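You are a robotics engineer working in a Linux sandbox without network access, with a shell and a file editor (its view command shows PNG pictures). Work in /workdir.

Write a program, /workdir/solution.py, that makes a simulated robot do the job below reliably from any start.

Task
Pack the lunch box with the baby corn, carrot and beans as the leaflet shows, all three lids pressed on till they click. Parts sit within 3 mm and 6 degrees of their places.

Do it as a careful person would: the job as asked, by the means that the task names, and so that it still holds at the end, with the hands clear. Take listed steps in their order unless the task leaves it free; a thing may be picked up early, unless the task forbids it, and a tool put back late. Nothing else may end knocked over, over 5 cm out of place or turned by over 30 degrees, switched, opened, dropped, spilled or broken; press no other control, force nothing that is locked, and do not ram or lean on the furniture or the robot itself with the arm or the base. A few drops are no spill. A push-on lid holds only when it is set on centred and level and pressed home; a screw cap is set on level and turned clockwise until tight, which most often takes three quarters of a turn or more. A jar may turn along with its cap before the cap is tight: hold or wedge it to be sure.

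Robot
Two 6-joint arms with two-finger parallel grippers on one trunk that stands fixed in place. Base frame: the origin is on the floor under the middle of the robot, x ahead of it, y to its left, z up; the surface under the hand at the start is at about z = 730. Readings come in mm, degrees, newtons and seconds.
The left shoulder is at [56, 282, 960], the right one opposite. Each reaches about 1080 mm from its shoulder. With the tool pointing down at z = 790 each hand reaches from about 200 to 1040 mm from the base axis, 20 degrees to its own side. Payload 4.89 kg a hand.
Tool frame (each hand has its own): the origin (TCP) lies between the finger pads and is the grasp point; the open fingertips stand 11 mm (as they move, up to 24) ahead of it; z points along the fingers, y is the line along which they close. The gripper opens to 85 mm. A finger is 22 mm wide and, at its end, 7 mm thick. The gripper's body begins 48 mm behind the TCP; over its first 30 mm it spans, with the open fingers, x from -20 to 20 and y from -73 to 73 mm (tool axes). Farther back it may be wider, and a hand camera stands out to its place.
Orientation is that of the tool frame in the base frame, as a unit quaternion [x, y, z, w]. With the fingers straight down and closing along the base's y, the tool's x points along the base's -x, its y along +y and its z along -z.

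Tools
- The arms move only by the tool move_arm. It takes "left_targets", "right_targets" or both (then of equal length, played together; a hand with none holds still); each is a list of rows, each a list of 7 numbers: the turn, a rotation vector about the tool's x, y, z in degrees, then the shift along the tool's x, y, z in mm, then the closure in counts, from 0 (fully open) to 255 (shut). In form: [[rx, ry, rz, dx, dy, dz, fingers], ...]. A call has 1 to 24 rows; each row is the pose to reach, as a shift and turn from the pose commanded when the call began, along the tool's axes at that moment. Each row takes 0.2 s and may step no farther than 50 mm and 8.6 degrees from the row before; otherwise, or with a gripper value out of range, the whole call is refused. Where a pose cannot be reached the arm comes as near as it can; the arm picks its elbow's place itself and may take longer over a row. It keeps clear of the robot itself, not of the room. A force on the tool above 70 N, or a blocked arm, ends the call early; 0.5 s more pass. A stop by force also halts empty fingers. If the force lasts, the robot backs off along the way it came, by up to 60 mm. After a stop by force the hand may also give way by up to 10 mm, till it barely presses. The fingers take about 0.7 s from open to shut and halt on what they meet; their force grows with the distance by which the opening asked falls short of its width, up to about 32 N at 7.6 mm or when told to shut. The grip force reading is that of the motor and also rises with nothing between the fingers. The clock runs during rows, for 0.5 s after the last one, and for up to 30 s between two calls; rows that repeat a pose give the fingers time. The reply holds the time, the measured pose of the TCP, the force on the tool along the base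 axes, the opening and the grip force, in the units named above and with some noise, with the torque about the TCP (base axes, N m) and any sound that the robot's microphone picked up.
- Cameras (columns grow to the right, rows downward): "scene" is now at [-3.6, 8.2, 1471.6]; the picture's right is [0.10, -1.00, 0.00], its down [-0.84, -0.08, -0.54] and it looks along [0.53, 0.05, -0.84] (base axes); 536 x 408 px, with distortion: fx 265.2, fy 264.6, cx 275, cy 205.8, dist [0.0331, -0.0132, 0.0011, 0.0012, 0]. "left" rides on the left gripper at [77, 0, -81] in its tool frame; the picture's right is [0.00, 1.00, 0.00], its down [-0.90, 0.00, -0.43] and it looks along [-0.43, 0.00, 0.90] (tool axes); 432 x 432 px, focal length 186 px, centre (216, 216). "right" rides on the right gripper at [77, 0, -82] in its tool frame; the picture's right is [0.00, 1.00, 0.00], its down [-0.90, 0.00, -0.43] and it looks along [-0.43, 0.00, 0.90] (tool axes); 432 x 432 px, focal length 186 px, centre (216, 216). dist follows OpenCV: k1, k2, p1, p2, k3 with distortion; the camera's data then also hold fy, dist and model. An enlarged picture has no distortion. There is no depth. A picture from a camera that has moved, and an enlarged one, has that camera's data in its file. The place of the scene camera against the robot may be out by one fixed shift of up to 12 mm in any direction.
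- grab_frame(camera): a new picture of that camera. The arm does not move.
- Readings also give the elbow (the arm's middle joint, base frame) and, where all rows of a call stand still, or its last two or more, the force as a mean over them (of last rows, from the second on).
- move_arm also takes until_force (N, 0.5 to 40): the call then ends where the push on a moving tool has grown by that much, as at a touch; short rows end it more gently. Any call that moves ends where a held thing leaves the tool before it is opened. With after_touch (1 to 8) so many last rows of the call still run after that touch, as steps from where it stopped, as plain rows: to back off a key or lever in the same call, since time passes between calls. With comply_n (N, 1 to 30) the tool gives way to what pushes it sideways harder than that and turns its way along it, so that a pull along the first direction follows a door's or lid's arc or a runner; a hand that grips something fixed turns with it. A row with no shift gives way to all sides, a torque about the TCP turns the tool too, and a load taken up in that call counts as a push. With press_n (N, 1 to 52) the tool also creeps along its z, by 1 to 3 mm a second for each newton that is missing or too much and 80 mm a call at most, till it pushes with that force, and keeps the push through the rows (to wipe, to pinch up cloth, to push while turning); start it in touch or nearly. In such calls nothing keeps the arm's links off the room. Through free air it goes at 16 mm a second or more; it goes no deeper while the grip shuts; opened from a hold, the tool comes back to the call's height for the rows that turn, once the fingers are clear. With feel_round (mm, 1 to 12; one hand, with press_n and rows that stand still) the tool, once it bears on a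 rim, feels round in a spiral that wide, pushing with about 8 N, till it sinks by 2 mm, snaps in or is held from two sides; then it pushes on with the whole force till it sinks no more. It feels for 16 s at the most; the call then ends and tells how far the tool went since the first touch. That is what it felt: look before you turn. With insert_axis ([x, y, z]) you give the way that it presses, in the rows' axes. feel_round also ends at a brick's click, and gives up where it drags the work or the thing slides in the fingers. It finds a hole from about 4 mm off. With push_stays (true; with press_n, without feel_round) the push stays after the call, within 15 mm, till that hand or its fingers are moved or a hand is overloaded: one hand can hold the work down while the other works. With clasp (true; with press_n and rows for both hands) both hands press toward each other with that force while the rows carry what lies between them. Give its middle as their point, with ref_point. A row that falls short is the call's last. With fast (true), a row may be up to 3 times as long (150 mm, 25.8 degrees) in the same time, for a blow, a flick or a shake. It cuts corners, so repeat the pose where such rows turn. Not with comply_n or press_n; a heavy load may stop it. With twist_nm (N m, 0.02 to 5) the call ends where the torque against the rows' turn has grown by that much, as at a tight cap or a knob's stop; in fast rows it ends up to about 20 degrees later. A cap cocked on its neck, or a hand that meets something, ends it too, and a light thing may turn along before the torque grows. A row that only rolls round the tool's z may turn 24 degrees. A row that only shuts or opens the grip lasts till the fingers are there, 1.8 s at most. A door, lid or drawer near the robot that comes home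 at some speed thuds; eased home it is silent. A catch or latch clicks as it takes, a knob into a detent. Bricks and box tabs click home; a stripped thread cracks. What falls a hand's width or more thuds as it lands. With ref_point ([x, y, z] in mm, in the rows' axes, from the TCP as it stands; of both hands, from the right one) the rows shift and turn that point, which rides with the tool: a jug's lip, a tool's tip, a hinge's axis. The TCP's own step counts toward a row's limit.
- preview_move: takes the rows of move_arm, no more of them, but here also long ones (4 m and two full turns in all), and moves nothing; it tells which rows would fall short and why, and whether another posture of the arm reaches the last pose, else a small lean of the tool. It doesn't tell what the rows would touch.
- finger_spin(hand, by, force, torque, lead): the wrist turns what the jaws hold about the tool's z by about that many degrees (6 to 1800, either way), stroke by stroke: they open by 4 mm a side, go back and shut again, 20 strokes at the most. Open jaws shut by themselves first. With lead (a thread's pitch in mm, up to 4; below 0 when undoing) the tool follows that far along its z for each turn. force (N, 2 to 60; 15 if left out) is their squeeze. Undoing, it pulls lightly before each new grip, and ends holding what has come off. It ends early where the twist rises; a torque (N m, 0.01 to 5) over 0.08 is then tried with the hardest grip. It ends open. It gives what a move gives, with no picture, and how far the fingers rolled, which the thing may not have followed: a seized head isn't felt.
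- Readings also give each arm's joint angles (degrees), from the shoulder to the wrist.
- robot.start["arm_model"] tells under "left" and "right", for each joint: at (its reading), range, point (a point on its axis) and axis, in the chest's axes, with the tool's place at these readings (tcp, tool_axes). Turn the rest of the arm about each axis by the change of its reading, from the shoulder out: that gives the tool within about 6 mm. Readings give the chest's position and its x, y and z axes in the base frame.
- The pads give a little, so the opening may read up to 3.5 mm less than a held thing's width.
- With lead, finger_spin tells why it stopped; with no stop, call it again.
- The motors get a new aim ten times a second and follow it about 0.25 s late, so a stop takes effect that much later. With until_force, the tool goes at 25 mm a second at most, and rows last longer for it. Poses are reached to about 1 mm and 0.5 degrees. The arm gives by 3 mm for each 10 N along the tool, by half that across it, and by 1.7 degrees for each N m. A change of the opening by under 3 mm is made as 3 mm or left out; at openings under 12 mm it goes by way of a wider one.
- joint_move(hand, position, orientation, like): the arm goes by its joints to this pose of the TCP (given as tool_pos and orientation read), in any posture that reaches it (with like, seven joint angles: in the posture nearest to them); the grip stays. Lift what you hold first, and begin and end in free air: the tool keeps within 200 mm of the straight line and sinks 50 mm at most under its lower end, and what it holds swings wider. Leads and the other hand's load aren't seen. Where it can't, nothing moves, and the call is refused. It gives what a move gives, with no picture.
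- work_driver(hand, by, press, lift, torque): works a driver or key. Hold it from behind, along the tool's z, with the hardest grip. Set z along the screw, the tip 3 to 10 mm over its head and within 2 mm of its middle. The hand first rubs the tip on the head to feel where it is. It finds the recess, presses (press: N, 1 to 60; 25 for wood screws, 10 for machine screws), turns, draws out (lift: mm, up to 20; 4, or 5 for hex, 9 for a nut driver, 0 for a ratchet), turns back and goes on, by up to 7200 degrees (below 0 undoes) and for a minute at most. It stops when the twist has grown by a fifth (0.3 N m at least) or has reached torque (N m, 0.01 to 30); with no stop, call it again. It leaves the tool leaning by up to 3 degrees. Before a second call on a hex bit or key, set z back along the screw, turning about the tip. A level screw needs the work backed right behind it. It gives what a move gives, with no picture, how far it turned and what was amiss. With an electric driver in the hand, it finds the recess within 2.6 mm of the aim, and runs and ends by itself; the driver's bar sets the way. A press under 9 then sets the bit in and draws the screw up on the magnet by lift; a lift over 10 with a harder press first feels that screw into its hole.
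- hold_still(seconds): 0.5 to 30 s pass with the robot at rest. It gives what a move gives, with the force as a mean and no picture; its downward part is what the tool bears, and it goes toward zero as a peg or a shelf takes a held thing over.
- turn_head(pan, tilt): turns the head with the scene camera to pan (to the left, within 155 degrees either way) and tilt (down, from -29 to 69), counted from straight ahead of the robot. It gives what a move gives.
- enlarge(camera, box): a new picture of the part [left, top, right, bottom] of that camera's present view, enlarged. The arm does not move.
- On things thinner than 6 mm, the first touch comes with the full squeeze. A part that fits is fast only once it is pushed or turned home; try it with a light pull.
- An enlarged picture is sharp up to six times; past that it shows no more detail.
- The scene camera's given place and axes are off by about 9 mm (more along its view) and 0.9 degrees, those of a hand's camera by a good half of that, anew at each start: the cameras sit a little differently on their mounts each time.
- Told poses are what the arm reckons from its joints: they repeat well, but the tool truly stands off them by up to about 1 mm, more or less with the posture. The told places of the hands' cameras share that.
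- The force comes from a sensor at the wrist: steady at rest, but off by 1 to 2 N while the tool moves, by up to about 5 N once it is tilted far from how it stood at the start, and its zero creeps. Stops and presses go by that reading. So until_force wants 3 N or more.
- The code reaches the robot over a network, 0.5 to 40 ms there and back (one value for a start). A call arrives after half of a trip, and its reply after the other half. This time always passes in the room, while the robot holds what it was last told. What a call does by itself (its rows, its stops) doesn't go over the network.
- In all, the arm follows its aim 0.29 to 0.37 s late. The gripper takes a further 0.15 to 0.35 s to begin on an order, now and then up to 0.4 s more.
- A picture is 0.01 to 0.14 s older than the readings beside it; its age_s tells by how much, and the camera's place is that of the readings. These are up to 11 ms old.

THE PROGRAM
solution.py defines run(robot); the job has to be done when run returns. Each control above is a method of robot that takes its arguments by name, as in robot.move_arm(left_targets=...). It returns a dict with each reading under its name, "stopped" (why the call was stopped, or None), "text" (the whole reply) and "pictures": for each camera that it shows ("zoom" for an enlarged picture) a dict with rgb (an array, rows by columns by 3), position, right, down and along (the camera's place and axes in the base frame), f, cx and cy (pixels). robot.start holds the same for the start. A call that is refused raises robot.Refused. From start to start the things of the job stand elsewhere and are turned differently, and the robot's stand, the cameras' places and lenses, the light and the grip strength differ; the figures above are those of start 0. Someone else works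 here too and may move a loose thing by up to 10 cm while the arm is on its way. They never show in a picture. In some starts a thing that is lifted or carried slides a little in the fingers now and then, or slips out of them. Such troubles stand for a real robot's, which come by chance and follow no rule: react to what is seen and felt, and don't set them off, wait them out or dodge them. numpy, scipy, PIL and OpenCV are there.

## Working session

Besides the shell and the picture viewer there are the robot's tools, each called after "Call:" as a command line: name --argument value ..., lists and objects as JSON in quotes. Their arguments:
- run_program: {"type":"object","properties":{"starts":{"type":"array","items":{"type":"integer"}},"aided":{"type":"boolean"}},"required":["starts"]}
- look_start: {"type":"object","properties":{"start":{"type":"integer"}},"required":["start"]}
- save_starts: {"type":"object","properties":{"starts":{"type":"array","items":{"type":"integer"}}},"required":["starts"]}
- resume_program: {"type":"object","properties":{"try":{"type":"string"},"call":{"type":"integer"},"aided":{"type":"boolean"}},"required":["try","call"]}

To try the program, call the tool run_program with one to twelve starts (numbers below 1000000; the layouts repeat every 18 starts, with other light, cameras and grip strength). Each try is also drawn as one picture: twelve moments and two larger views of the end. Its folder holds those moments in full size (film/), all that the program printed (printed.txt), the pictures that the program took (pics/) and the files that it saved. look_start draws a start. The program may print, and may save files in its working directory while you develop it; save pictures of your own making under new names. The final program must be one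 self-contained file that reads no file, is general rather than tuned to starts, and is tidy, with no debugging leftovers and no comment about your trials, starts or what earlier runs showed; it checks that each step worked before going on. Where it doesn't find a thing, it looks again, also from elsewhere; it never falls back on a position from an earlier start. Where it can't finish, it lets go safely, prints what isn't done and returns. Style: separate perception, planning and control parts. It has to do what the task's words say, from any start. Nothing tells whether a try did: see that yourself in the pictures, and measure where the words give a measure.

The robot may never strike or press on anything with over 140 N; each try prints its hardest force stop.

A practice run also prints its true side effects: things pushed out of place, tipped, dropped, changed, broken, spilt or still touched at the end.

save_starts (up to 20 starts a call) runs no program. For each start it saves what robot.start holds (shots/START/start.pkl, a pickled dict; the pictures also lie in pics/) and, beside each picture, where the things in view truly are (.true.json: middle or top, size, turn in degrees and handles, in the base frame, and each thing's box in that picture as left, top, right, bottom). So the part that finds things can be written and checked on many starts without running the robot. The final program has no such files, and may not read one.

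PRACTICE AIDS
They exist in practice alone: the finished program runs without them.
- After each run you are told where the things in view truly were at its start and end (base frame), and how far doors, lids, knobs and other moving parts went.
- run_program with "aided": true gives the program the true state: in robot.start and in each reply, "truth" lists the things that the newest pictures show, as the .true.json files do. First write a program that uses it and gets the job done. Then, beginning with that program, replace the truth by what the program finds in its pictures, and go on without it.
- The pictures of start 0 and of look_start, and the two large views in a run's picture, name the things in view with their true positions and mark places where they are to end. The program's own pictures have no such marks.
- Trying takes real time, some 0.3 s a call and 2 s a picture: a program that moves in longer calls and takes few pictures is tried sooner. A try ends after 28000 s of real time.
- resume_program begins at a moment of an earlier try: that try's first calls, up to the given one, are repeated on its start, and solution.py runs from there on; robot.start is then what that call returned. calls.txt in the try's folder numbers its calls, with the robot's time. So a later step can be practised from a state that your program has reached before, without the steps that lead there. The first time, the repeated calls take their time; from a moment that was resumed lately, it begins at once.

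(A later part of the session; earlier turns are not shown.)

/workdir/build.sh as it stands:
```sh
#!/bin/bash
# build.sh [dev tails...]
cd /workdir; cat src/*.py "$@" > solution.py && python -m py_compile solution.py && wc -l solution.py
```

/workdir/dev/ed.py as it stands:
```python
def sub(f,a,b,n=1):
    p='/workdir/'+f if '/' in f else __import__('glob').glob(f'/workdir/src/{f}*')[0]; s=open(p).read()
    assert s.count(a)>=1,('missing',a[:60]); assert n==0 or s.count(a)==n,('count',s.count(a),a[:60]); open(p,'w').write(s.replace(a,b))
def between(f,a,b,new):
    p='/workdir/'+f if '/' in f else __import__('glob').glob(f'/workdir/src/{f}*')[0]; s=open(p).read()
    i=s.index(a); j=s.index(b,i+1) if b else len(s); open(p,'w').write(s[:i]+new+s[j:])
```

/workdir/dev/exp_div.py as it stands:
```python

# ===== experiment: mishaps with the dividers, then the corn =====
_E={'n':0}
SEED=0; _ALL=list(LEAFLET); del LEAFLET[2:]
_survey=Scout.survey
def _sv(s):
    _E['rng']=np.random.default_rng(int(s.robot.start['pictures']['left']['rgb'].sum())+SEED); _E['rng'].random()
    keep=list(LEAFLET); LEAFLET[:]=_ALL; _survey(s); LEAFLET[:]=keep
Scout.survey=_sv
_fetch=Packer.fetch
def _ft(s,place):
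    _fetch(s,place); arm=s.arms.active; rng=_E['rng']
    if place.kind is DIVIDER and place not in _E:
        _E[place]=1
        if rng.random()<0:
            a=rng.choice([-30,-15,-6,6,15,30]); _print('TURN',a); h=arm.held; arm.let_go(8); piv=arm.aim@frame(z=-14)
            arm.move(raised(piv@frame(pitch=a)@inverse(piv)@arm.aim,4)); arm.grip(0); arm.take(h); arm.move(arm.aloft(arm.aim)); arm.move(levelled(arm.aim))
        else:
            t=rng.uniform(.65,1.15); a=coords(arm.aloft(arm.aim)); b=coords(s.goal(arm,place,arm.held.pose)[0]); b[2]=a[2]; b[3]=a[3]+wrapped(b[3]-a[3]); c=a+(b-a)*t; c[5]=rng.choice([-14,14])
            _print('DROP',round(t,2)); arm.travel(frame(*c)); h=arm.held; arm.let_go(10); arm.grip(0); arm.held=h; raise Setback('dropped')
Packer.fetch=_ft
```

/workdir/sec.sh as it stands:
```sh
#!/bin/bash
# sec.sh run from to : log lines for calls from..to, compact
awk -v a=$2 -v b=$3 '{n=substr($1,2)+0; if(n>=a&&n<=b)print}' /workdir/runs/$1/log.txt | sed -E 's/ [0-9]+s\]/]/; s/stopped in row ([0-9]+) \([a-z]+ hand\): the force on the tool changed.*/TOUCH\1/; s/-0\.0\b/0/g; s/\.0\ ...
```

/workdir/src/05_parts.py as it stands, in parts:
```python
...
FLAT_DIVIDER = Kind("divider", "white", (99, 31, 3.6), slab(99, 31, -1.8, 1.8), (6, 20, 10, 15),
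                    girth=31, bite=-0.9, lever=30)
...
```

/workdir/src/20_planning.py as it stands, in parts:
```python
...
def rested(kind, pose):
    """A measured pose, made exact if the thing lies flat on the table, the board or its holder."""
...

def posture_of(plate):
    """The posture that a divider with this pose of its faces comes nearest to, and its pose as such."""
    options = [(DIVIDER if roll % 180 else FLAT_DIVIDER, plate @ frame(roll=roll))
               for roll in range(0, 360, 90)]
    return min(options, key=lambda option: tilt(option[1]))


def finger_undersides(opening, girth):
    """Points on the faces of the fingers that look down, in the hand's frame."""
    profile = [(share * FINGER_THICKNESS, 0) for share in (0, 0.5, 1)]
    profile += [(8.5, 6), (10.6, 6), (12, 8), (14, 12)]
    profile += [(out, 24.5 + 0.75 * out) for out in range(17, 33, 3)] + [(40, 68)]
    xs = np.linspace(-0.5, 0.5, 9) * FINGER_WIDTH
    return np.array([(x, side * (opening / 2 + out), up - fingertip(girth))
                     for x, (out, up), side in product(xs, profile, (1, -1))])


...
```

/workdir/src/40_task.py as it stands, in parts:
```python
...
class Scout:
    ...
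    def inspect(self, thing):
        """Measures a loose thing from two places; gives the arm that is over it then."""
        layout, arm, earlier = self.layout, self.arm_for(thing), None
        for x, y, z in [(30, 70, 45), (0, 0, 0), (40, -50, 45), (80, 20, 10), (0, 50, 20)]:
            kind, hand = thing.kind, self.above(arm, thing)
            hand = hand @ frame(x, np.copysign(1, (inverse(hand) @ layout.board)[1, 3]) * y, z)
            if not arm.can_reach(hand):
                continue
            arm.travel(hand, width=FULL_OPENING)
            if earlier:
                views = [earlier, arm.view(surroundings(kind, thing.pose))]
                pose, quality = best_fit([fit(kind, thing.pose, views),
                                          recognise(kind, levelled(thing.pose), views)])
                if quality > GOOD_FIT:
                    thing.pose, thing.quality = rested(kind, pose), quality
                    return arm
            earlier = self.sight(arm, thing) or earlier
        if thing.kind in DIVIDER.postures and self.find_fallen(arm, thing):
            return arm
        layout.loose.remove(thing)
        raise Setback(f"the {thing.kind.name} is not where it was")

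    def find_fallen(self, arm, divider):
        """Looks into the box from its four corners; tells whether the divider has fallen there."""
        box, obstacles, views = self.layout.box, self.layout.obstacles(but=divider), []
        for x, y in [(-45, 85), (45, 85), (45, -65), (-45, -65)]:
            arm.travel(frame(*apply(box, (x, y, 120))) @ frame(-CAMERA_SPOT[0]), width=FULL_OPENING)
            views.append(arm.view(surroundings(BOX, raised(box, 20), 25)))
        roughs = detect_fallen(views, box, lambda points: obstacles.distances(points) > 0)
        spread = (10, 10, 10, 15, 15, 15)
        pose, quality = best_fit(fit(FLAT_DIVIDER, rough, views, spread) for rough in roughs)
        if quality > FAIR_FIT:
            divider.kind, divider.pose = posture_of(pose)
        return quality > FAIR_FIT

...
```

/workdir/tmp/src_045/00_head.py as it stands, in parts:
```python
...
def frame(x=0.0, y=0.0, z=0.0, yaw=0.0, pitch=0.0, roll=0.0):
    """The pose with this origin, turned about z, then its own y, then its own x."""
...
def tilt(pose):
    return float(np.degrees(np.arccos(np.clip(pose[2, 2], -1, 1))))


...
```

```bash
cd /workdir && ./sec.sh 049_start26 200 282 230 | grep -v "fit #.*find_fallen" | head -70; grep -h "GRASP\|fetch/grip" runs/049_start26/log.txt | cut -c1-220 | tail -28
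```

```text
[200] r grip 1 [607.4,-45.5,872.4,22.7,0,-14.1] F [-0.2,-0.9,0.2] T [0.13,-0.01,-0.02] w 0 25.3 
[200] PRINT Trying again: dropped
[201] r recover 3 [607.4,-45.5,872.4,22.7,0,-14.1] F [-0.4,-0.8,0] T [0.1,-0.03,-0.02] w 0 26.3 
[202] r recover 2 [607.4,-45.5,872.4,22.7,0,-14.1] F [-0.3,-0.7,0.1] T [0.1,-0.03,-0.02] w 0 26 
[202] ===== divider [0,-10,-2.5,0]
[205] r inspect/travel 4 [610.2,25,890.2,22.4,0.1,-0.1] F [-0.3,0.2,-0.2] T [-0.05,-0.03,-0.02] w 84.8 0.1 
[207] identify #230 inspect/sight/matches divider [566.8,-27.5,757.6,38.9,0,0.1] d [-2.9,1.8,0.1,0.8,0,0.1] q 0.47
[208] identify #231 inspect/sight/matches divider [575.5,-20.5,757.5,39,0,0] d [7.3,-4.1,0,5.4,0,0] q 0.48
[209] identify #232 inspect/sight/matches divider [577.7,-6.4,757.5,37.8,0,0.3] d [0.2,-2.4,0,-0.3,0,0.3] q 0.51
[210] identify #233 inspect/sight/matches divider [603.6,-57.9,757.6,30,0,0] d [-7.7,-4.1,0.1,7.4,0,0] q 0.11
[211] identify #234 inspect/sight/matches divider [570.4,-19.7,757.3,38.9,0,51.4] d [-1.6,2.6,13.5,8.9,0,51.4] q 1
[213] r inspect/travel 5 [570.2,-19.6,845.1,38.9,-0.3,0] F [-0.2,0.3,0.5] T [-0.06,-0.02,-0.03] w 84.8 0 
[214] fit #235 inspect divider [570.6,-19.3,758.7,38.9,1.4,51.8] d [0.4,1.3,0.7,-1.1,0.9,0.3] q 0.99
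[214] recognise #236 inspect divider [570.6,-19.3,758.7,38.9,1.4,51.7] d [0.4,0.3,1.4,0,1.4,51.7] q 0.99
[215] GRASP divider [570.6,-19.3,758.7,38.9,1.4,51.8] hold [0,0,-11.7,0,1.4,0] 43 2
[216] r travel 5 [570.7,-19.5,798.3,38.9,-0.1,0] F [-0.3,0.1,0.2] T [-0.02,-0.04,-0.02] w 43.7 0.1 
[217] r probe 7 [570.9,-19.6,770.5,38.9,-0.1,0] F [-0.4,0.5,0.3] T [-0.07,-0.05,-0.04] w 43.7 0.1 
[218] r probe 7 [571,-19.5,768.1,38.9,-0.1,0] F [-0.1,0.4,0.4] T [-0.04,-0.02,-0.03] w 43.7 0 TOUCH6
[219] r grip 1 [570.6,-19,770,38.9,-0.1,0] F [-1.8,0.7,5.3] T [-0.08,0.1,-0.06] w 19.6 0.8 
[220] r grip 1 [570.7,-19.1,770,38.9,-0.1,0] F [0.5,0.2,0.2] T [-0.05,0.06,-0.05] w 43.7 0 
[220] PRINT Trying again: the fingers missed the divider
[221] r recover 3 [570.7,-19.1,770,38.9,-0.1,0] F [0.6,0.2,0.3] T [-0.05,0.08,-0.04] w 43.7 0 
[222] r recover 4 [570.6,-19.3,845.2,38.9,-0.1,0] F [-0.3,0.1,0] T [-0.03,-0.05,-0.04] w 43.7 0 
[222] ===== divider [0,-10,-2.5,0]
[225] r inspect/travel 5 [637.9,-54.9,889.6,38.9,0,0] F [0.1,0.8,-0.3] T [-0.12,0,-0.04] w 85.1 0.1 
[227] identify #237 inspect/sight/matches divider [562.3,-23.4,772.5,38.8,0,0] d [-7.3,-3.6,0.1,3,0,0] q 0.47
[228] identify #238 inspect/sight/matches divider [562.2,-23.3,772.5,38.9,0,0] d [-2.7,3.4,0.1,14.3,0,0] q 0.47
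[229] identify #239 inspect/sight/matches divider [562,99.4,772.4,8.4,0,0] d [5,0.2,0,8.4,0,0] q 0.23
[230] identify #240 inspect/sight/matches divider [568.9,-17.9,772.4,38.9,0,0] d [-0.4,2.1,0,0.1,0,0] q 0.58
[231] identify #241 inspect/sight/matches divider [569.7,-18.9,761.8,39.1,0.4,-18.1] d [1,-2.2,3,4.1,0.4,-18.1] q 0.87
[233] r inspect/travel 5 [569.8,-18.9,846.5,38.9,0,0] F [-0.1,-0.2,0.7] T [0.04,-0.03,-0.03] w 85.1 0.1 
[234] fit #242 inspect divider [566.7,-15.2,747.6,38.9,-0.1,-10.9] d [0.2,8.9,-12,-0.3,-0.4,7.2] q 0.47
[234] recognise #243 inspect divider [567.6,-15.6,750.3,37.5,-4.5,-12.1] d [0.5,3.9,-11.5,-1.6,-4.5,-12.1] q 0.29
[236] identify #244 inspect/sight/matches divider [569.1,-21,775.4,46.6,0,0] d [-5.2,-4.1,0,-0.4,0,0] q 0.23
[237] identify #245 inspect/sight/matches divider [587.9,-8,775.5,43.7,0,-0.1] d [6.7,-2.5,0,-5.6,0,-0.1] q 0.3
[238] identify #246 inspect/sight/matches divider [441.8,108.7,775.5,64,0,0] d [-0.7,-1.6,0,1.3,0,0] q 0.12
[239] identify #247 inspect/sight/matches divider [575.6,-18.7,775.5,43.1,0,0] d [4.8,-3.6,0,4.1,0,0] q 0.26
[240] identify #248 inspect/sight/matches divider [569.2,-17.7,752.1,39,-1.5,-51.9] d [2.2,1.8,-9.7,9,-1.5,-51.9] q 0.68
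[242] r inspect/travel 4 [568.9,46.4,890.3,39,0,0] F [0.3,0.1,0.4] T [-0.02,0.04,-0.05] w 85.1 0.2 
[243] fit #249 inspect divider [571.5,-15.8,739.7,39.1,-1.4,-48] d [2.7,9.8,-7.7,0.1,0,3.9] q 0.37
[243] recognise #250 inspect divider [570.4,-18.7,759.6,38.8,1.6,54] d [0.3,-1.5,7.5,-0.2,1.6,54] q 0.91
[244] GRASP divider [570.4,-18.7,759.6,38.8,1.6,54] hold [6,0,-11.5,0,1.6,0] 43 0.7
[245] r travel 8 [565.6,-22.6,799,39,0.1,0] F [-0.2,0.1,0.3] T [-0.01,-0.02,-0.03] w 43.1 0.1 
[246] r probe 7 [566.1,-22.4,771,39,0.1,0] F [-0.1,0.3,0.4] T [-0.06,-0.01,-0.02] w 43.1 0 
[247] r probe 7 [565.9,-22.4,768,39,0.1,0] F [0.1,0,1.7] T [0,0.01,-0.05] w 43.1 0.1 TOUCH6
[248] r grip 1 [566.2,-22.5,769.9,39,0,0] F [-0.1,-0.7,5] T [-0.02,0.07,-0.02] w 19.6 0.7 
[249] r grip 1 [566.2,-22.5,769.9,39,0.1,0] F [0.2,0.1,0] T [0.01,0.02,-0.03] w 43.1 0.1 
[249] PRINT Trying again: the fingers missed the divider
[250] r recover 3 [566.2,-22.5,769.9,39,0.1,0] F [0.5,-0.1,0.1] T [0.02,0.07,-0.03] w 43.1 0 
[251] r recover 4 [565.7,-22.4,845.2,39,0,0] F [-0.1,0.1,-0.3] T [-0.03,0,-0.02] w 43.1 0 
[251] ===== divider [0,-10,-2.5,0]
[254] r inspect/travel 5 [637.1,-54.8,889.7,38.4,0.1,0] F [-0.7,0,-0.2] T [0.01,-0.1,-0.03] w 85.1 0.1 
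[256] identify #251 inspect/sight/matches divider [568.9,-18.1,773.3,39,0,0.1] d [1.8,-2.5,0,0.9,0,0.1] q 0.57
[257] identify #252 inspect/sight/matches divider [577.9,-10.9,773.3,38.9,0,0] d [1.1,4.3,0,-17,0,0] q 0.45
[258] identify #253 inspect/sight/matches divider [561.9,98.4,773.3,9.1,0,0] d [5,0.1,0,9.1,0,0] q 0.24
[259] identify #254 inspect/sight/matches divider [568.9,-18.2,773.3,39,0,0.1] d [-0.9,1.3,0,0.2,0,0.1] q 0.54
[260] identify #255 inspect/sight/matches divider [569.5,-19,761.9,39.1,0.3,-19.6] d [1.5,-1.5,2.2,4.1,0.3,-19.6] q 0.84
[262] r inspect/travel 5 [569.5,-19.4,846.9,38.9,0,0] F [0,0.4,0.2] T [-0.04,0,-0.02] w 85.1 0.1 
[263] fit #256 inspect divider [567,-15.5,748.9,37.8,-3.6,-13.2] d [0.4,8.4,-10.8,-2.6,-3.3,6.4] q 0.27
[263] recognise #257 inspect divider [567.5,-15.8,750.6,37.1,-5.6,-14] d [0.5,3.7,-11.3,-2,-5.6,-14] q 0.19
[265] identify #258 inspect/sight/matches divider [569,-21.2,775.6,46,0,0] d [4.7,-3,0,5.7,0,0] q 0.23
[266] identify #259 inspect/sight/matches divider [561.9,-16.1,775.5,39,0,0] d [-10.7,-0.8,0,-1.3,0,0] q 0.44
[267] identify #260 inspect/sight/matches divider [441.1,105.9,775.6,63.2,0,0] d [-3.4,-2.4,0,0.5,0,0] q 0.18
[268] identify #261 inspect/sight/matches divider [576.3,-19.3,775.6,41.4,0,-0.1] d [5.1,-4.5,0,2.3,0,-0.1] q 0.31
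[269] identify #262 inspect/sight/matches divider [569.5,-16.9,757,34.5,0.7,-38.1] d [2.3,1.1,-4.9,4.5,0.7,-38.1] q 0.33
[270] identify #263 inspect/sight/matches divider [435.2,-63.8,760.8,55.3,-1.1,-5.5] d [-5.6,2.2,-1,5.3,-1.1,-5.5] q 0.38
[271] identify #264 inspect/sight/matches divider [570.6,-18.1,757.7,39,0.6,54.5] d [1.4,0,-4.2,-0.1,0.6,54.5] q 0.97
[273] r inspect/travel 4 [570.6,45.9,889.6,39,0.1,0] F [-0.1,0,-0.1] T [-0.01,-0.03,-0.04] w 85.1 0.1 
[274] fit #265 inspect divider [569.9,-18.7,760.1,38.9,1.7,54.9] d [-0.9,1.9,1.5,-1,0.6,0.5] q 0.98
[274] recognise #266 inspect divider [570,-18.7,760.1,38.9,1.7,54.9] d [-0.9,-0.1,2.4,-0.1,1.7,54.9] q 0.98
[341 303s]    r fetch/grip 1 [570.9, -18.5, 769.9, 39.2, -0.0, 0.0] F [0.2, 0.1, -0.3] T [-0.04, 0.01, -0.06] w 43.1 0.0 
[365 312s] GRASP divider [569.8, -18.6, 760.2, 39.0, 1.7, 56.3] hold [6.0, 0.0, -11.1, 0.0, 1.7, 0.0] 43.0 -0.0
[369 320s]    r fetch/grip 1 [565.0, -22.7, 770.0, 38.6, -0.0, 0.0] F [-1.2, -1.4, 4.8] T [0.07, 0.01, -0.03] w 18.8 0.1 
[370 322s]    r fetch/grip 1 [565.0, -22.7, 770.0, 38.6, -0.0, 0.0] F [-0.2, -0.5, -0.4] T [0.06, -0.02, -0.03] w 42.8 0.1 
[396 332s] GRASP divider [569.9, -18.3, 760.3, 38.8, 1.8, 56.8] hold [-6.0, 0.0, -10.7, 0.0, 1.8, 0.0] 35.0 0.8
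[400 340s]    r fetch/grip 1 [574.4, -14.5, 770.1, 38.8, -0.0, 0.0] F [0.0, -0.5, 3.4] T [0.06, 0.04, -0.01] w 18.8 0.2 
[401 342s]    r fetch/grip 1 [574.3, -14.7, 768.9, 38.8, -0.0, 0.0] F [0.5, 0.3, 0.3] T [-0.05, 0.07, -0.03] w 34.7 0.1 
[427 352s] GRASP divider [569.9, -18.1, 760.0, 38.9, 1.5, 57.5] hold [12.0, 0.0, -11.1, 0.0, 1.5, 0.0] 38.0 2.0
[431 360s]    r fetch/grip 1 [561.1, -26.3, 770.0, 38.8, -0.4, -0.0] F [-0.9, -0.5, 3.5] T [-0.01, 0.0, -0.03] w 19.6 1.6 
[432 362s]    r fetch/grip 1 [561.2, -26.1, 769.0, 38.8, -0.4, -0.0] F [0.1, -0.4, 0.1] T [0.05, 0.02, -0.05] w 37.5 0.2 
[458 371s] GRASP divider [569.8, -18.3, 760.5, 38.9, 1.9, 57.3] hold [0.0, 0.0, -10.8, 0.0, 1.9, 0.0] 43.0 -0.6
[462 380s]    r fetch/grip 1 [570.1, -18.3, 770.0, 39.0, -0.1, -0.1] F [-0.7, -1.0, 5.4] T [-0.01, 0.01, -0.03] w 19.6 0.1 
[463 382s]    r fetch/grip 1 [570.1, -18.3, 770.0, 39.0, -0.0, 0.0] F [0.1, -0.4, 0.4] T [0.05, 0.03, -0.03] w 42.8 0.0 
[488 391s] GRASP divider [568.9, -17.1, 761.5, 39.1, 2.1, 63.3] hold [5.5, 0.0, -10.0, 0.0, -0.0, 0.0] 43.0 -0.2
[492 399s]    r fetch/grip 1 [565.3, -20.1, 770.4, 39.2, 1.8, -0.2] F [-1.4, -0.7, 4.9] T [0.1, -0.01, -0.03] w 19.3 0.3 
[493 401s]    r fetch/grip 1 [565.3, -20.1, 770.5, 39.2, 1.9, -0.2] F [0.0, -0.3, 0.1] T [0.05, 0.01, -0.05] w 43.1 0.0 
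[519 412s] GRASP divider [569.1, -17.4, 760.4, 39.1, 1.3, 63.2] hold [-6.0, 0.0, -9.9, 0.0, 1.3, 0.0] 35.0 2.9
[523 420s]    r fetch/grip 1 [573.5, -13.9, 770.1, 39.2, -0.0, 0.0] F [-0.9, 0.1, 3.3] T [0.02, 0.06, -0.03] w 18.5 0.1 
[524 421s]    r fetch/grip 1 [573.8, -13.8, 768.9, 39.2, -0.0, 0.0] F [0.1, -0.6, 0.2] T [0.07, 0.02, -0.03] w 35.6 0.1 
[550 431s] GRASP divider [569.2, -17.3, 760.6, 39.1, 1.5, 63.2] hold [11.6, 0.0, -10.0, 0.0, -0.0, 0.0] 43.0 2.5
[554 440s]    r fetch/grip 1 [560.9, -24.8, 770.2, 39.2, 1.4, -0.1] F [-0.3, -1.2, 5.1] T [0.06, 0.06, -0.03] w 19.6 0.1 
[555 441s]    r fetch/grip 1 [560.9, -24.7, 770.3, 39.2, 1.4, -0.1] F [0.5, 0.1, 0.2] T [0.01, 0.08, -0.05] w 43.7 0.0 
[580 451s] GRASP divider [569.2, -17.2, 760.7, 39.0, 1.9, 63.1] hold [0.0, 0.0, -10.0, 0.0, 1.9, 0.0] 43.0 1.1
[584 460s]    r fetch/grip 1 [569.0, -17.0, 770.1, 39.2, -0.0, 0.1] F [-1.5, 0.5, 5.5] T [0.04, 0.1, -0.04] w 19.3 0.2 
[585 462s]    r fetch/grip 1 [569.0, -16.9, 770.2, 39.2, -0.0, 0.1] F [0.6, -0.1, 0.5] T [0.04, 0.08, -0.06] w 43.1 0.1 
[611 471s] GRASP divider [569.2, -17.3, 760.3, 39.1, 1.4, 63.1] hold [6.0, 0.0, -10.2, 0.0, 1.4, 0.0] 43.0 2.5
[615 480s]    r fetch/grip 1 [564.8, -21.5, 770.2, 39.2, 0.1, 0.0] F [-1.1, -1.0, 5.3] T [0.09, 0.03, -0.02] w 19.3 0.5 
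[616 481s]    r fetch/grip 1 [564.8, -21.5, 770.2, 39.2, 0.1, 0.0] F [0.2, -0.4, 0.5] T [0.07, 0.01, -0.04] w 43.1 0.1 
```

```bash
cd /workdir && for s in 20 21 22 23 24 25 27 28 29 30 31; do echo "== $s $(grep -c 'find_fallen/travel' runs/049_start$s/log.txt)"; grep -h "GRASP" runs/049_start$s/log.txt | grep -v "757.5, [-0-9.]*, -\?0.0, -\?0.0\]" | cut -c1-150; done
```

```text
== 20 0
[171 178s] GRASP divider [479.4, -106.4, 768.0, 63.9, -21.5, 9.5] hold [-24.9, 0.0, -19.7, -180.0, -0.0, -0.0] 38.0 -5.3
[199 227s] GRASP divider [439.9, 40.2, 743.8, 20.2, -0.0, 0.0] hold [-30.0, 0.0, -23.9, 0.0, -0.0, 0.0] 43.0 -4.7
[219 244s] GRASP divider [505.3, 36.7, 743.8, 15.9, -0.0, 0.0] hold [-30.0, 0.0, -23.9, 0.0, -0.0, 0.0] 43.0 -4.7
== 21 0
[181 171s] GRASP divider [640.7, 11.0, 771.6, 150.1, 25.2, -14.7] hold [-4.3, 0.0, -18.5, -180.0, 0.0, 0.0] 43.0 -3.3
[207 205s] GRASP divider [753.4, -128.9, 743.8, 15.1, -0.0, 0.0] hold [-30.0, 0.0, -23.9, 0.0, -0.0, 0.0] 43.0 -4.7
== 22 0
[101 104s] GRASP divider [430.4, 22.1, 748.6, 127.7, -1.5, 2.0] hold [-30.0, 0.0, -23.3, 0.0, 0.0, 0.0] 43.0 -4.6
[163 186s] GRASP divider [388.7, -25.1, 777.3, 2.4, 36.3, 1.4] hold [-30.2, 0.0, -21.7, 0.0, -0.0, 0.0] 43.0 -6.5
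== 23 4
[172 136s] GRASP divider [651.5, 12.1, 774.7, -6.0, -31.8, 2.6] hold [-30.4, 0.0, -21.4, 180.0, 0.0, -0.0] 43.0 -6.5
[236 225s] GRASP divider [622.1, -26.4, 748.6, 139.1, -1.3, 1.0] hold [-18.0, 0.0, -23.6, -180.0, -0.0, -0.0] 38.0 -2.8
[255 241s] GRASP divider [619.8, -29.0, 748.3, 137.8, -0.7, -1.8] hold [-12.0, 0.0, -23.2, -180.0, -0.7, -0.0] 43.0 -2.4
[280 268s] GRASP divider [752.8, -181.7, 743.8, 2.7, -0.0, 0.0] hold [-30.0, 0.0, -23.9, 0.0, -0.0, 0.0] 43.0 -4.7
== 24 0
[106 111s] GRASP divider [444.6, -42.5, 774.4, 178.5, -32.8, 0.6] hold [-30.1, 0.0, -21.9, -180.0, 0.0, 0.0] 43.0 -6.5
[177 190s] GRASP divider [442.5, -64.3, 774.3, 139.2, -27.1, 21.7] hold [-32.6, 0.0, -16.9, -180.0, 0.0, 0.0] 43.0 -6.5
== 25 4
[104 109s] GRASP divider [393.8, 8.0, 774.3, -178.8, -33.5, -0.5] hold [-30.1, 0.0, -21.9, -180.0, 0.0, 0.0] 43.0 -6.5
[130 139s] GRASP divider [569.6, -36.4, 743.8, 162.9, -0.0, 0.0] hold [-30.0, 0.0, -23.9, -180.0, -0.0, 0.0] 43.0 -4.7
[240 231s] GRASP divider [458.1, -55.7, 777.4, 139.2, 29.7, -23.8] hold [-33.1, 0.0, -16.6, 0.0, -0.0, 0.0] 43.0 -6.5
[267 273s] GRASP divider [430.7, 143.4, 743.8, 5.4, -0.0, 0.0] hold [-30.0, 0.0, -23.9, 0.0, -0.0, 0.0] 43.0 -4.7
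== 27 4
[156 122s] GRASP divider [503.8, 149.6, 776.2, 9.0, -32.9, -3.9] hold [-35.4, 0.0, -21.2, 0.0, 0.0, 0.0] 43.0 -4.7
[215 198s] GRASP divider [482.9, 106.5, 771.6, 50.0, -24.0, 19.4] hold [-21.9, 0.0, -22.5, 0.0, -0.0, 0.0] 35.0 1.3
== 28 4
[165 119s] GRASP divider [508.0, 111.7, 777.4, 0.1, -36.4, -1.6] hold [-35.7, 0.0, -21.7, 0.0, 0.0, 0.0] 43.0 -5.8
[233 214s] GRASP divider [438.8, 66.8, 776.1, 0.3, 35.4, 0.1] hold [-30.0, 0.0, -22.0, 0.0, -0.0, 0.0] 43.0 -6.5
== 29 4
[122 126s] GRASP divider [540.7, 70.0, 775.5, -173.0, -34.4, -4.1] hold [-30.6, 0.0, -21.1, -180.0, 0.0, 0.0] 43.0 -6.5
[229 222s] GRASP divider [604.6, 21.0, 776.7, 166.2, 32.9, -7.8] hold [-31.1, 0.0, -20.3, 0.0, -0.0, 0.0] 43.0 -6.5
== 30 0
[161 185s] GRASP divider [536.9, 107.9, 743.8, 100.9, -0.0, 0.0] hold [-36.0, 0.0, -23.9, 0.0, -0.0, 0.0] 43.0 -4.0
[195 215s] GRASP divider [647.5, 11.4, 774.6, -18.3, -29.5, 10.6] hold [-4.6, 0.0, -19.6, 0.0, -0.0, 0.0] 43.0 -3.5
[221 250s] GRASP divider [751.2, -128.3, 743.8, 26.5, -0.0, 0.0] hold [-30.0, 0.0, -23.9, 0.0, -0.0, 0.0] 43.0 -4.7
== 31 8
[170 131s] GRASP divider [556.1, 57.9, 777.2, 19.4, -32.9, -11.0] hold [-34.4, 0.0, -21.4, 0.0, -0.0, 0.0] 43.0 -4.0
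[283 235s] GRASP divider [547.6, 40.4, 784.9, 142.0, 6.5, -5.0] hold [-35.8, 0.0, -20.7, -180.0, -0.0, -0.0] 43.0 -3.5
[308 266s] GRASP divider [612.5, 229.9, 743.8, 7.6, -0.0, 0.0] hold [-30.0, 0.0, -23.9, 0.0, -0.0, 0.0] 43.0 -4.7
```

```bash
cd /workdir && cat > dev/e52.py <<'EOF'
from ed import *
between('20','def posture_of(plate):','def finger_undersides','''def posture_of(kind, pose):
    """The posture that a thing measured at this pose comes nearest to, and its pose as such."""
    options = [(kind, pose)]
    for other in set(kind.postures) - {kind}:
        options += [(other if roll % 180 else kind, pose @ frame(roll=roll)) for roll in (90, 180, 270)]
    return min(options, key=lambda option: tilt(option[1]))


''')
sub('40','''                    thing.pose, thing.quality = rested(kind, pose), quality
''','''                    thing.kind, pose = posture_of(kind, pose)
                    thing.pose, thing.quality = rested(thing.kind, pose), quality
''')
sub('40','posture_of(pose)','posture_of(FLAT_DIVIDER, pose)')
EOF
cd dev && python e52.py; cd .. && awk 'length>108 {print FILENAME": "FNR": "$0}' src/*.py; ./build.sh dev/logtail.py dev/exp_div.py
```

```text
1982 solution.py
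```

Call:
run_program --starts '[26]'

```text
start 26: the program ran to its end; ended at 465 s after 587 calls; force stops 0; side effects: none; picture: runs/050_start26/film.png
truly, at the start (base frame, mm): divider middle [697.0, 55.0, 757.0], turned 0.0 degrees; divider middle [697.0, -95.0, 757.0], turned 0.0 degrees; baby corn cob middle [724.0, 414.0, 737.0], turned 160.0 degrees; carrot baton middle [446.0, 363.0, 748.0], turned 16.0 degrees; trimmed bean middle [624.0, 337.0, 747.0], turned -79.0 degrees; baby corn cob middle [677.0, 235.0, 749.0], turned 152.0 degrees; carrot baton middle [780.0, 283.0, 746.0], turned 169.0 degrees; trimmed bean middle [536.0, 206.0, 747.0], turned 13.0 degrees; baby corn cob middle [477.0, 280.0, 749.0], turned 16.0 degrees; carrot baton middle [668.0, 25.0, 748.0], turned -85.0 degrees; trimmed bean middle [449.0, 77.0, 747.0], turned -37.0 degrees; sauce pot middle [436.0, -46.0, 753.0], turned -180.0 degrees; short chopstick middle [465.0, -295.0, 754.0], turned -90.0 degrees; short chopstick middle [505.0, -295.0, 754.0], turned -90.0 degrees; sauce pot lid middle [553.0, -270.0, 748.0], turned -90.0 degrees; lunch box lid middle [713.0, -295.0, 752.0], turned -90.0 degrees
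truly, at the end (base frame, mm): divider middle [574.0, 53.0, 761.0], turned -86.0 degrees; divider middle [608.0, 91.0, 777.0], turned 3.0 degrees; baby corn cob middle [724.0, 414.0, 737.0], turned 160.0 degrees; carrot baton middle [446.0, 363.0, 748.0], turned 16.0 degrees; trimmed bean middle [624.0, 337.0, 747.0], turned -79.0 degrees; baby corn cob middle [677.0, 235.0, 749.0], turned 152.0 degrees; carrot baton middle [781.0, 283.0, 746.0], turned 169.0 degrees; trimmed bean middle [536.0, 206.0, 747.0], turned 13.0 degrees; baby corn cob middle [477.0, 280.0, 749.0], turned 16.0 degrees; carrot baton middle [668.0, 25.0, 748.0], turned -85.0 degrees; trimmed bean middle [449.0, 77.0, 747.0], turned -37.0 degrees; sauce pot middle [436.0, -46.0, 753.0], turned -180.0 degrees; short chopstick middle [465.0, -295.0, 754.0], turned -90.0 degrees; short chopstick middle [505.0, -295.0, 754.0], turned -90.0 degrees; sauce pot lid middle [553.0, -270.0, 748.0], turned -90.0 degrees; lunch box lid middle [713.0, -295.0, 752.0], turned -90.0 degrees
DROP 1.05
97 dropped
DROP 0.91
165 dropped
199 the fingers could not get at the divider
241 the fingers could not get at the divider
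283 the fingers could not get at the divider
325 the fingers could not get at the divider
367 the fingers could not get at the divider
409 the fingers could not get at the divider
450 the fingers could not get at the divider
474 the divider has to be taken afresh
502 the other missed the divider
528 the fingers could not get at the divider
542 the fingers could not get at the divider
557 the fingers could not get at the divider
574 row 3 (left): the held thing left the tool
584 Giving up: the other missed the divider
587 Not done: divider
```

```bash
cd /workdir && ./sec.sh 050_start26 165 245 200 | grep -v "sight/matches\|settle\|recover" | head -50; echo ...; ./sec.sh 050_start26 450 590 200 | grep -v "sight/matches\|settle\|recover\|inspect/travel" | head -90
```

```text
[165] r grip 1 [584.6,-36.1,872.9,7.7,0.2,14.1] F [0.3,0.1,0.5] T [-0.05,0.04,-0.01] w 0 25.7 
[165] PRINT Trying again: dropped
[167] ===== divider [0,-10,-2.5,0]
[170] r inspect/travel 5 [604.6,43.5,889.8,7.7,-0.1,0.1] F [-0.8,-0.2,0] T [0.01,-0.11,-0.01] w 85.1 0.1 
[181] r inspect/travel 5 [584,-30.2,845.3,7.7,-0.1,0.2] F [0,0.5,0.4] T [-0.05,0.04,-0.03] w 85.1 0 
[189] r inspect/travel 13 [659.7,-13.4,889.7,90.7,0,0] F [-0.5,0.1,-0.1] T [0,-0.07,-0.02] w 85.1 0.2 
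[190] fit #208 inspect divider [612.1,-55.5,751.9,93.5,22.2,-12.1] d [-0.5,-0.8,-2.1,1.7,-4.2,-2.1] q 0.45
[190] recognise #209 inspect divider [612.1,-55.4,751.9,93.5,21.9,-12.2] d [-1.2,-1.2,-1.6,2.7,21.9,-12.2] q 0.44
[198] r inspect/travel 5 [585.8,15.6,867.6,87.1,0,0] F [-0.2,0,0.5] T [0,0,-0.02] w 85.1 0.1 
[199] fit #215 inspect divider [602.3,-60,772.1,91,23.5,-4.5] d [5.1,-0.3,0.7,4.6,8.5,1.1] q 0.76
[199] recognise #216 inspect divider [602.4,-64.7,775.9,90.9,17.5,0.2] d [0.4,-0.6,3.2,3.8,17.5,0.2] q 0.51
[199] PRINT Trying again: the fingers could not get at the divider
[201] ===== divider [0,-10,-2.5,0]
[204] r inspect/travel 5 [671.9,-28.7,902.2,91,-0.1,0.1] F [-0.2,0.8,-0.1] T [-0.13,-0.03,-0.04] w 85.1 0.1 
[212] r inspect/travel 5 [603.6,-67.9,864,87.2,0.4,-0.1] F [0.3,0.9,-0.3] T [-0.11,0.04,-0.04] w 85.1 0.1 
[213] fit #222 inspect divider [602.5,-71.8,776.6,89.6,14.4,-1.6] d [-3.3,1.6,-2.8,2,-1.6,8.2] q 0.4
[213] recognise #223 inspect divider [602.4,-71.2,775,89.6,13.5,-2.1] d [-3.4,1.1,-3.6,2.4,13.5,-2.1] q 0.36
[222] r inspect/travel 4 [652.5,-31.7,907,89.4,-0.1,-0.1] F [-0.6,-0.1,0.2] T [0,-0.08,-0.02] w 85.1 0.1 
[223] fit #230 inspect divider [602.3,-70.8,773.9,89.6,13.1,-1.1] d [0.6,0.3,-3.5,0,2.7,-0.3] q 0.4
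[223] recognise #231 inspect divider [601.9,-69.5,770,89.5,11.1,-0.8] d [1.3,0.6,-7.4,-0.1,11.1,-0.8] q 0.43
[231] r inspect/travel 5 [587.4,12.5,873.4,87.2,0,-0.2] F [0,0.1,0] T [0,0.01,-0.02] w 85.1 0 
[232] fit #237 inspect divider [602.6,-67.6,776.6,89.6,14.2,-3.7] d [0.5,0.7,-1.2,2.3,-0.7,4.3] q 0.39
[232] recognise #238 inspect divider [602.3,-67.6,776.9,91.1,14.5,1.2] d [0.1,0.8,-1,3.9,14.5,1.2] q 0.5
[240] r inspect/travel 5 [652.4,-59.1,879.2,91.1,-0.1,-0.1] F [-0.3,0.2,0.1] T [-0.03,-0.03,-0.05] w 85.1 0 
[241] fit #244 inspect divider [602.2,-57.1,769.7,91.2,26.2,-1.7] d [4.8,-0.4,-2.7,-0.3,3.7,-4.3] q 0.95
[241] recognise #245 inspect divider [602.2,-57.1,769.6,91.2,26.2,-1] d [3.4,-0.3,-4.4,-0.2,26.2,-1] q 0.94
[241] PRINT Trying again: the fingers could not get at the divider
[243] ===== divider [0,-10,-2.5,0]
...
[450] fit #388 inspect divider [602.2,-57.1,769.6,91.2,26.2,-1.4] d [4.4,-0.2,-2.3,-0.3,3.7,-2.9] q 0.97
[450] recognise #389 inspect divider [602.2,-57.1,769.6,91.2,26.1,-1.4] d [3.2,-0.2,-3.8,-0.2,26.1,-1.4] q 0.97
[450] PRINT Trying again: the fingers could not get at the divider
[452] ===== divider [0,-10,-2.5,0]
[464] fit #395 inspect divider [602.4,-72.8,778.4,89,15.2,-2.5] d [-4.9,0.5,-0.9,2.9,-0.1,7.1] q 0.56
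[464] recognise #396 inspect divider [602.3,-70.1,773.1,89.7,11.5,-11.6] d [-2.3,0.7,-5,3.7,11.5,-11.6] q 0.3
[465] GRASP divider [602.4,-72.8,778.4,89,15.2,-2.5] hold [-34.7,0,-32.6,-180,15.2,0] 43 -1
[466] r travel 24 [601.8,-107.3,839.3,-91.1,-0.2,0.1] F [0.1,-0.3,0.3] T [0.03,0.01,-0.03] w 43.1 0 
[467] r travel 1 [601.9,-107.3,839.4,-91.1,-0.2,0.1] F [0.2,-0.2,0.2] T [0.01,0.01,-0.03] w 43.1 0 
[468] r probe 7 [602.2,-107.2,811.3,-91.1,-0.2,0.1] F [0.1,0.6,0.2] T [-0.11,0.01,-0.04] w 43.1 0 
[469] r probe 7 [602.6,-107.1,807.8,-91.1,-0.2,0.2] F [-0.6,0.5,1] T [-0.08,-0.02,-0.03] w 43.1 0 TOUCH7
[470] r grip 1 [603,-106.9,809.3,-91.1,-0.1,0.4] F [1.5,-0.5,2.7] T [0.11,-0.01,-0.05] w 31.1 32 
[472] r lay_aside/travel 17 [636.5,139.7,845,-1.3,-0.2,0.2] F [0.3,-0.6,-0.1] T [0.08,0.02,-0.04] w 31.1 32 
[473] r lay_aside/probe 24 [636.6,139.5,818.8,-1.3,-0.3,0.2] F [-0.3,-0.2,-0.2] T [-0.03,-0.07,-0.03] w 31.1 31.6 TOUCH14
[474] r lay_aside/let_go/grip 1 [636.6,139.6,818.8,-1.3,-0.2,0.2] F [-0.2,0.1,-0.1] T [-0.04,-0.03,-0.04] w 40.9 0 
[474] PRINT Trying again: the divider has to be taken afresh
[476] ===== divider [0,-10,-2.5,0]
[477] r inspect/arm_for/use/park/travel 17 [481.5,-440.5,1031.5,0.2,0.1,0.1] F [0.2,0.9,-0.4] T [-0.14,0.03,-0.02] w 40.9 0 
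[489] fit #402 inspect divider [588.4,137.9,776.2,2.2,-36,-0.1] d [-6.2,1,20.8,1.7,-26.6,-22.1] q 0.99
[489] recognise #403 inspect divider [588.4,137.9,776.2,2.2,-36,-0.2] d [-9.7,-5.5,18.7,-8.2,-36,-0.2] q 0.99
[490] GRASP divider [588.4,137.9,776.2,2.2,-36,-0.1] hold [-30,0,-22,0,0,0] 43 -6.5
[491] l travel 9 [599.5,138.3,839.4,2.2,-35.9,0] F [-0.1,-1,2.2] T [0.08,0.22,0.09] w 43.1 0 
[492] l probe 7 [600.3,138,811.7,2.2,-35.9,0] F [0.2,-0.4,2.6] T [0.02,0.28,0.07] w 43.1 0.2 
[493] l probe 7 [599.7,138,809.2,2,-35.8,0.1] F [-0.1,-0.9,2.6] T [0.06,0.3,0.07] w 43.7 0 TOUCH6
[494] l grip 1 [599.6,138.2,810.8,2,-35.9,0.1] F [-0.8,-1.2,6] T [0.15,0.25,0.13] w 32.8 31.9 
[495] l hand_over/travel 10 [662.7,15.1,885.9,0.1,0.1,0] F [0.3,0.3,0.3] T [-0.04,0.06,-0.01] w 19.6 0 
[496] l hand_over 8 [663.2,15.1,865.2,0.3,0,-44.9] F [2.1,-0.9,2.4] T [0.33,0.23,-0.23] w 19.6 0.1 
[497] r hand_over/travel 12 [622.9,-58.8,909.8,0.2,0.2,44.9] F [0.5,0.8,0.3] T [-0.15,0.07,0.05] w 24.1 0 
[498] r hand_over 8 [623.2,-16.8,866.8,0.3,0.1,44.9] F [0.5,0.9,0.2] T [-0.17,0.06,0.07] w 24.1 0.1 
[499] r hand_over/grip 1 [623.2,-16.8,866.8,0.3,0.1,44.9] F [0.7,0.9,0.3] T [-0.17,0.09,0.09] w 0 25 
[500] r hand_over/grip 1 [623.2,-16.9,866.8,0.3,0.1,44.9] F [0.6,0.9,0.4] T [-0.18,0.08,0.08] w 24.1 0.1 
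[501] r hand_over 4 [622.5,-59.3,909.6,-0.3,-0.1,45] F [0.8,0.8,0.2] T [-0.14,0.11,0.07] w 24.1 0.1 
[502] r hand_over/park/travel 12 [479.6,-440.1,1029.1,-0.1,-0.1,0.1] F [0.5,0,-0.3] T [0,0.08,-0.05] w 24.1 0 
[502] PRINT Trying again: the other hand missed the divider
[504] ===== divider [0,-10,-2.5,0]
[525] fit #415 inspect divider [559.1,96.6,760.4,2.9,0,0.3] d [0.8,-2.3,2.9,0,0,0.1] q 0.84
[525] recognise #416 inspect divider [559.1,96.6,760.4,2.9,0,0.2] d [0.8,-2.3,2.9,0,0,0.2] q 0.84
[526] l choose_grasp/sweep/travel 16 [624.6,99.3,814.6,-87.1,-0.1,-0.2] F [0.5,-0.2,0.1] T [0.03,0.08,0] w 12.3 0 
[527] SETTLE 1 [0.68,0.44,-0.43,-0.02,-0.07,-0.25] [-0.14,0.08,-0.53,-0.02,-0.08,-0.08]
[528] l choose_grasp/sweep/probe 14 [624.5,100.1,809.2,-87.1,-0.1,-0.2] F [0.6,-0.5,1.2] T [0.06,0.13,0] w 12.3 0.6 TOUCH4
[528] PRINT Trying again: the fingers could not get at the divider
[530] ===== divider [0,-10,-2.5,0]
[539] fit #419 inspect divider [559.5,96.7,760.7,3,0,0.8] d [0,-0.1,0.3,-0.1,0,0.3] q 0.88
[539] recognise #420 inspect divider [559.5,96.6,760.7,3,0,0.6] d [0,-0.2,0.3,-0.1,0,0.6] q 0.89
[540] l choose_grasp/sweep/travel 16 [624.7,100.5,814.8,-87.1,0,0] F [0.9,-0.2,0] T [0.04,0.14,0.01] w 11.5 0.1 
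[541] SETTLE 1 [-0.49,0.59,-0.48,-0.06,0,0] [-0.02,-0.03,0.42,0.03,0,0]
[542] l choose_grasp/sweep/probe 14 [623.9,100,809.5,-87,0,-0.2] F [0.8,-0.3,1.7] T [0.03,0.15,-0.01] w 11.5 0 TOUCH4
[542] PRINT Trying again: the fingers could not get at the divider
[544] ===== divider [0,-10,-2.5,0]
[553] fit #423 inspect divider [559,96.7,760.8,3,0,0.8] d [0.1,0,0.2,0,0,0.4] q 0.87
[553] recognise #424 inspect divider [559,96.7,760.8,3,0,0.6] d [0.1,-0.1,0.2,0,0,0.6] q 0.87
[554] l choose_grasp/sweep/travel 16 [624.3,100.5,815.7,-86.7,0.3,-0.2] F [0.8,-0.2,0.7] T [0.04,0.15,0.01] w 11.5 0.1 
[556] SETTLE 2 [-0.35,0.63,0.28,0.31,0.25,-0.24] [0.22,0,0.18,-0.02,0.17,-0.32]
[557] l choose_grasp/sweep/probe 14 [623.7,99.8,809.2,-87,0.2,-0.3] F [0,-0.4,1.4] T [0.06,0.08,-0.01] w 11.5 0.1 TOUCH4
[557] PRINT Trying again: the fingers could not get at the divider
[559] ===== divider [0,-10,-2.5,0]
[568] fit #427 inspect divider [589.5,140.7,776.1,3.5,-35.1,-1.1] d [4,-4.8,19.7,-1,-4.3,-14.6] q 1
[568] recognise #428 inspect divider [589.5,140.6,776.1,3.5,-35,-1.2] d [-6,-8.9,17.6,-2.3,-35,-1.2] q 1
[569] GRASP divider [589.5,140.7,776.1,3.5,-35.1,-1.1] hold [-29.8,0,-21.8,0,0,0] 43 -6.5
[570] l travel 9 [601.1,141.2,839.4,3.8,-35.1,-0.2] F [0.3,-0.9,2.6] T [0.08,0.3,0.09] w 43.7 0 
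[571] l probe 7 [601.2,141.5,811,3.8,-35.1,-0.2] F [-0.1,-1.1,2.3] T [0.1,0.22,0.1] w 43.7 0.1 
[572] l probe 7 [600.9,141.4,808.6,3.8,-34.9,-0.4] F [-0.6,-0.8,2.8] T [0.03,0.23,0.05] w 43.7 0.8 TOUCH6
[573] l grip 1 [600.5,141.4,809.9,3.5,-34.9,-0.2] F [-0.5,-0.9,5.4] T [0.17,0.35,0.04] w 33.9 31.9 
[574] l hand_over/travel 10 [600.5,141.1,843.2,3.8,-34.9,-0.4] F [0,-1,1.2] T [0.01,0.22,0.07] w 33.9 31.7 stopped in row 3 (left hand): the held thing left the tool; the commanded p
[574] PRINT Trying again: stopped in row 3 (left hand): the held thing left the tool; the commanded pose is now the measured one
[576] ===== divider [0,-10,-2.5,0]
[577] l hand_over/travel 8 [661.7,14.9,885.2,0,0.2,0.1] F [0.1,0,0] T [0.01,0.04,0] w 19.6 0 
[578] l hand_over 8 [661.2,15.6,865.5,0,-0.3,-44.9] F [1.9,-0.7,2.5] T [0.33,0.23,-0.19] w 19.6 0.1 
[579] r hand_over/travel 12 [621.5,-59.5,909.1,-0.3,0,44.9] F [0.8,0.3,0.7] T [-0.13,0.11,0.07] w 24.1 0 
[580] r hand_over 8 [621.7,-16.3,866.4,0.3,0,44.9] F [0.7,0.4,0.7] T [-0.13,0.08,0.1] w 24.1 0 
[581] r hand_over/grip 1 [621.7,-16.4,866.4,0.3,0,44.9] F [0.7,0.4,0.7] T [-0.13,0.08,0.1] w 0 25.9 
[582] r hand_over/grip 1 [621.7,-16.4,866.4,0.3,0,44.9] F [0.3,0.5,0.8] T [-0.14,0.04,0.06] w 24.1 0 
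[583] r hand_over 4 [621.2,-59.5,909.3,0.1,-0.1,45] F [0.6,0.8,0.8] T [-0.2,0.08,0.06] w 24.1 0.1 
[584] r hand_over/park/travel 12 [479.9,-440,1029,-0.2,0.2,0] F [0.1,0.2,0.6] T [-0.04,0.01,-0.03] w 24.1 0.1 
[584] PRINT Giving up: the other hand missed the divider
[587] l withdraw/park/travel 13 [480,440,1029.1,0,0,-0.2] F [0.4,-0.4,0.1] T [0.07,0.08,-0.01] w 19.6 0.1 
[587] PRINT Not done: divider
[587] END cpu 86.70045865
```

View /workdir/runs/050_start26/film.png

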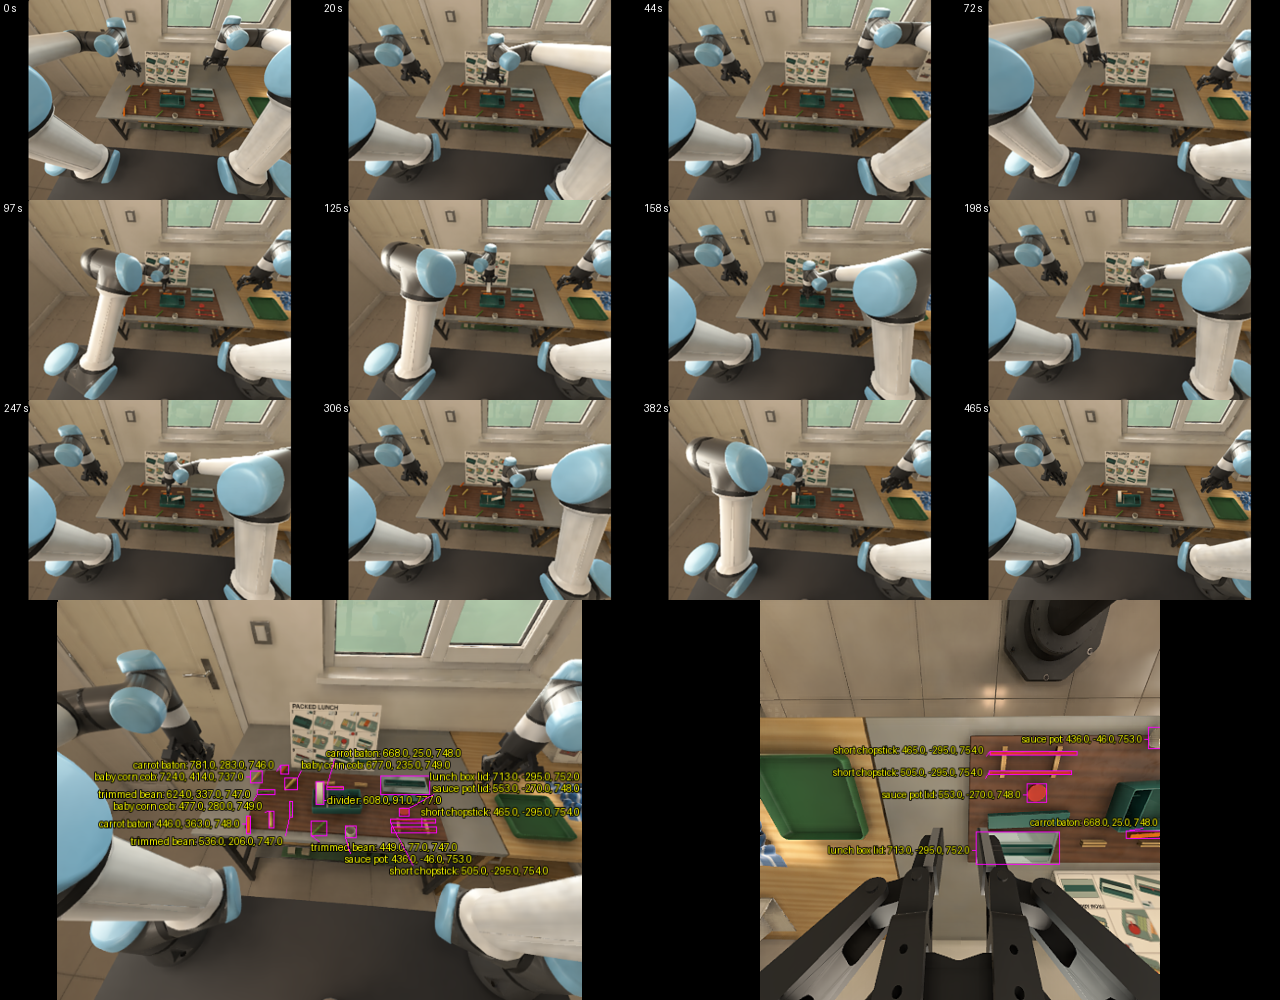

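```bash
cd /workdir && rm -rf tmp/src_051 && cp -r src tmp/src_051 && ./build.sh dev/logtail.py
```

```text
1961 solution.py
```

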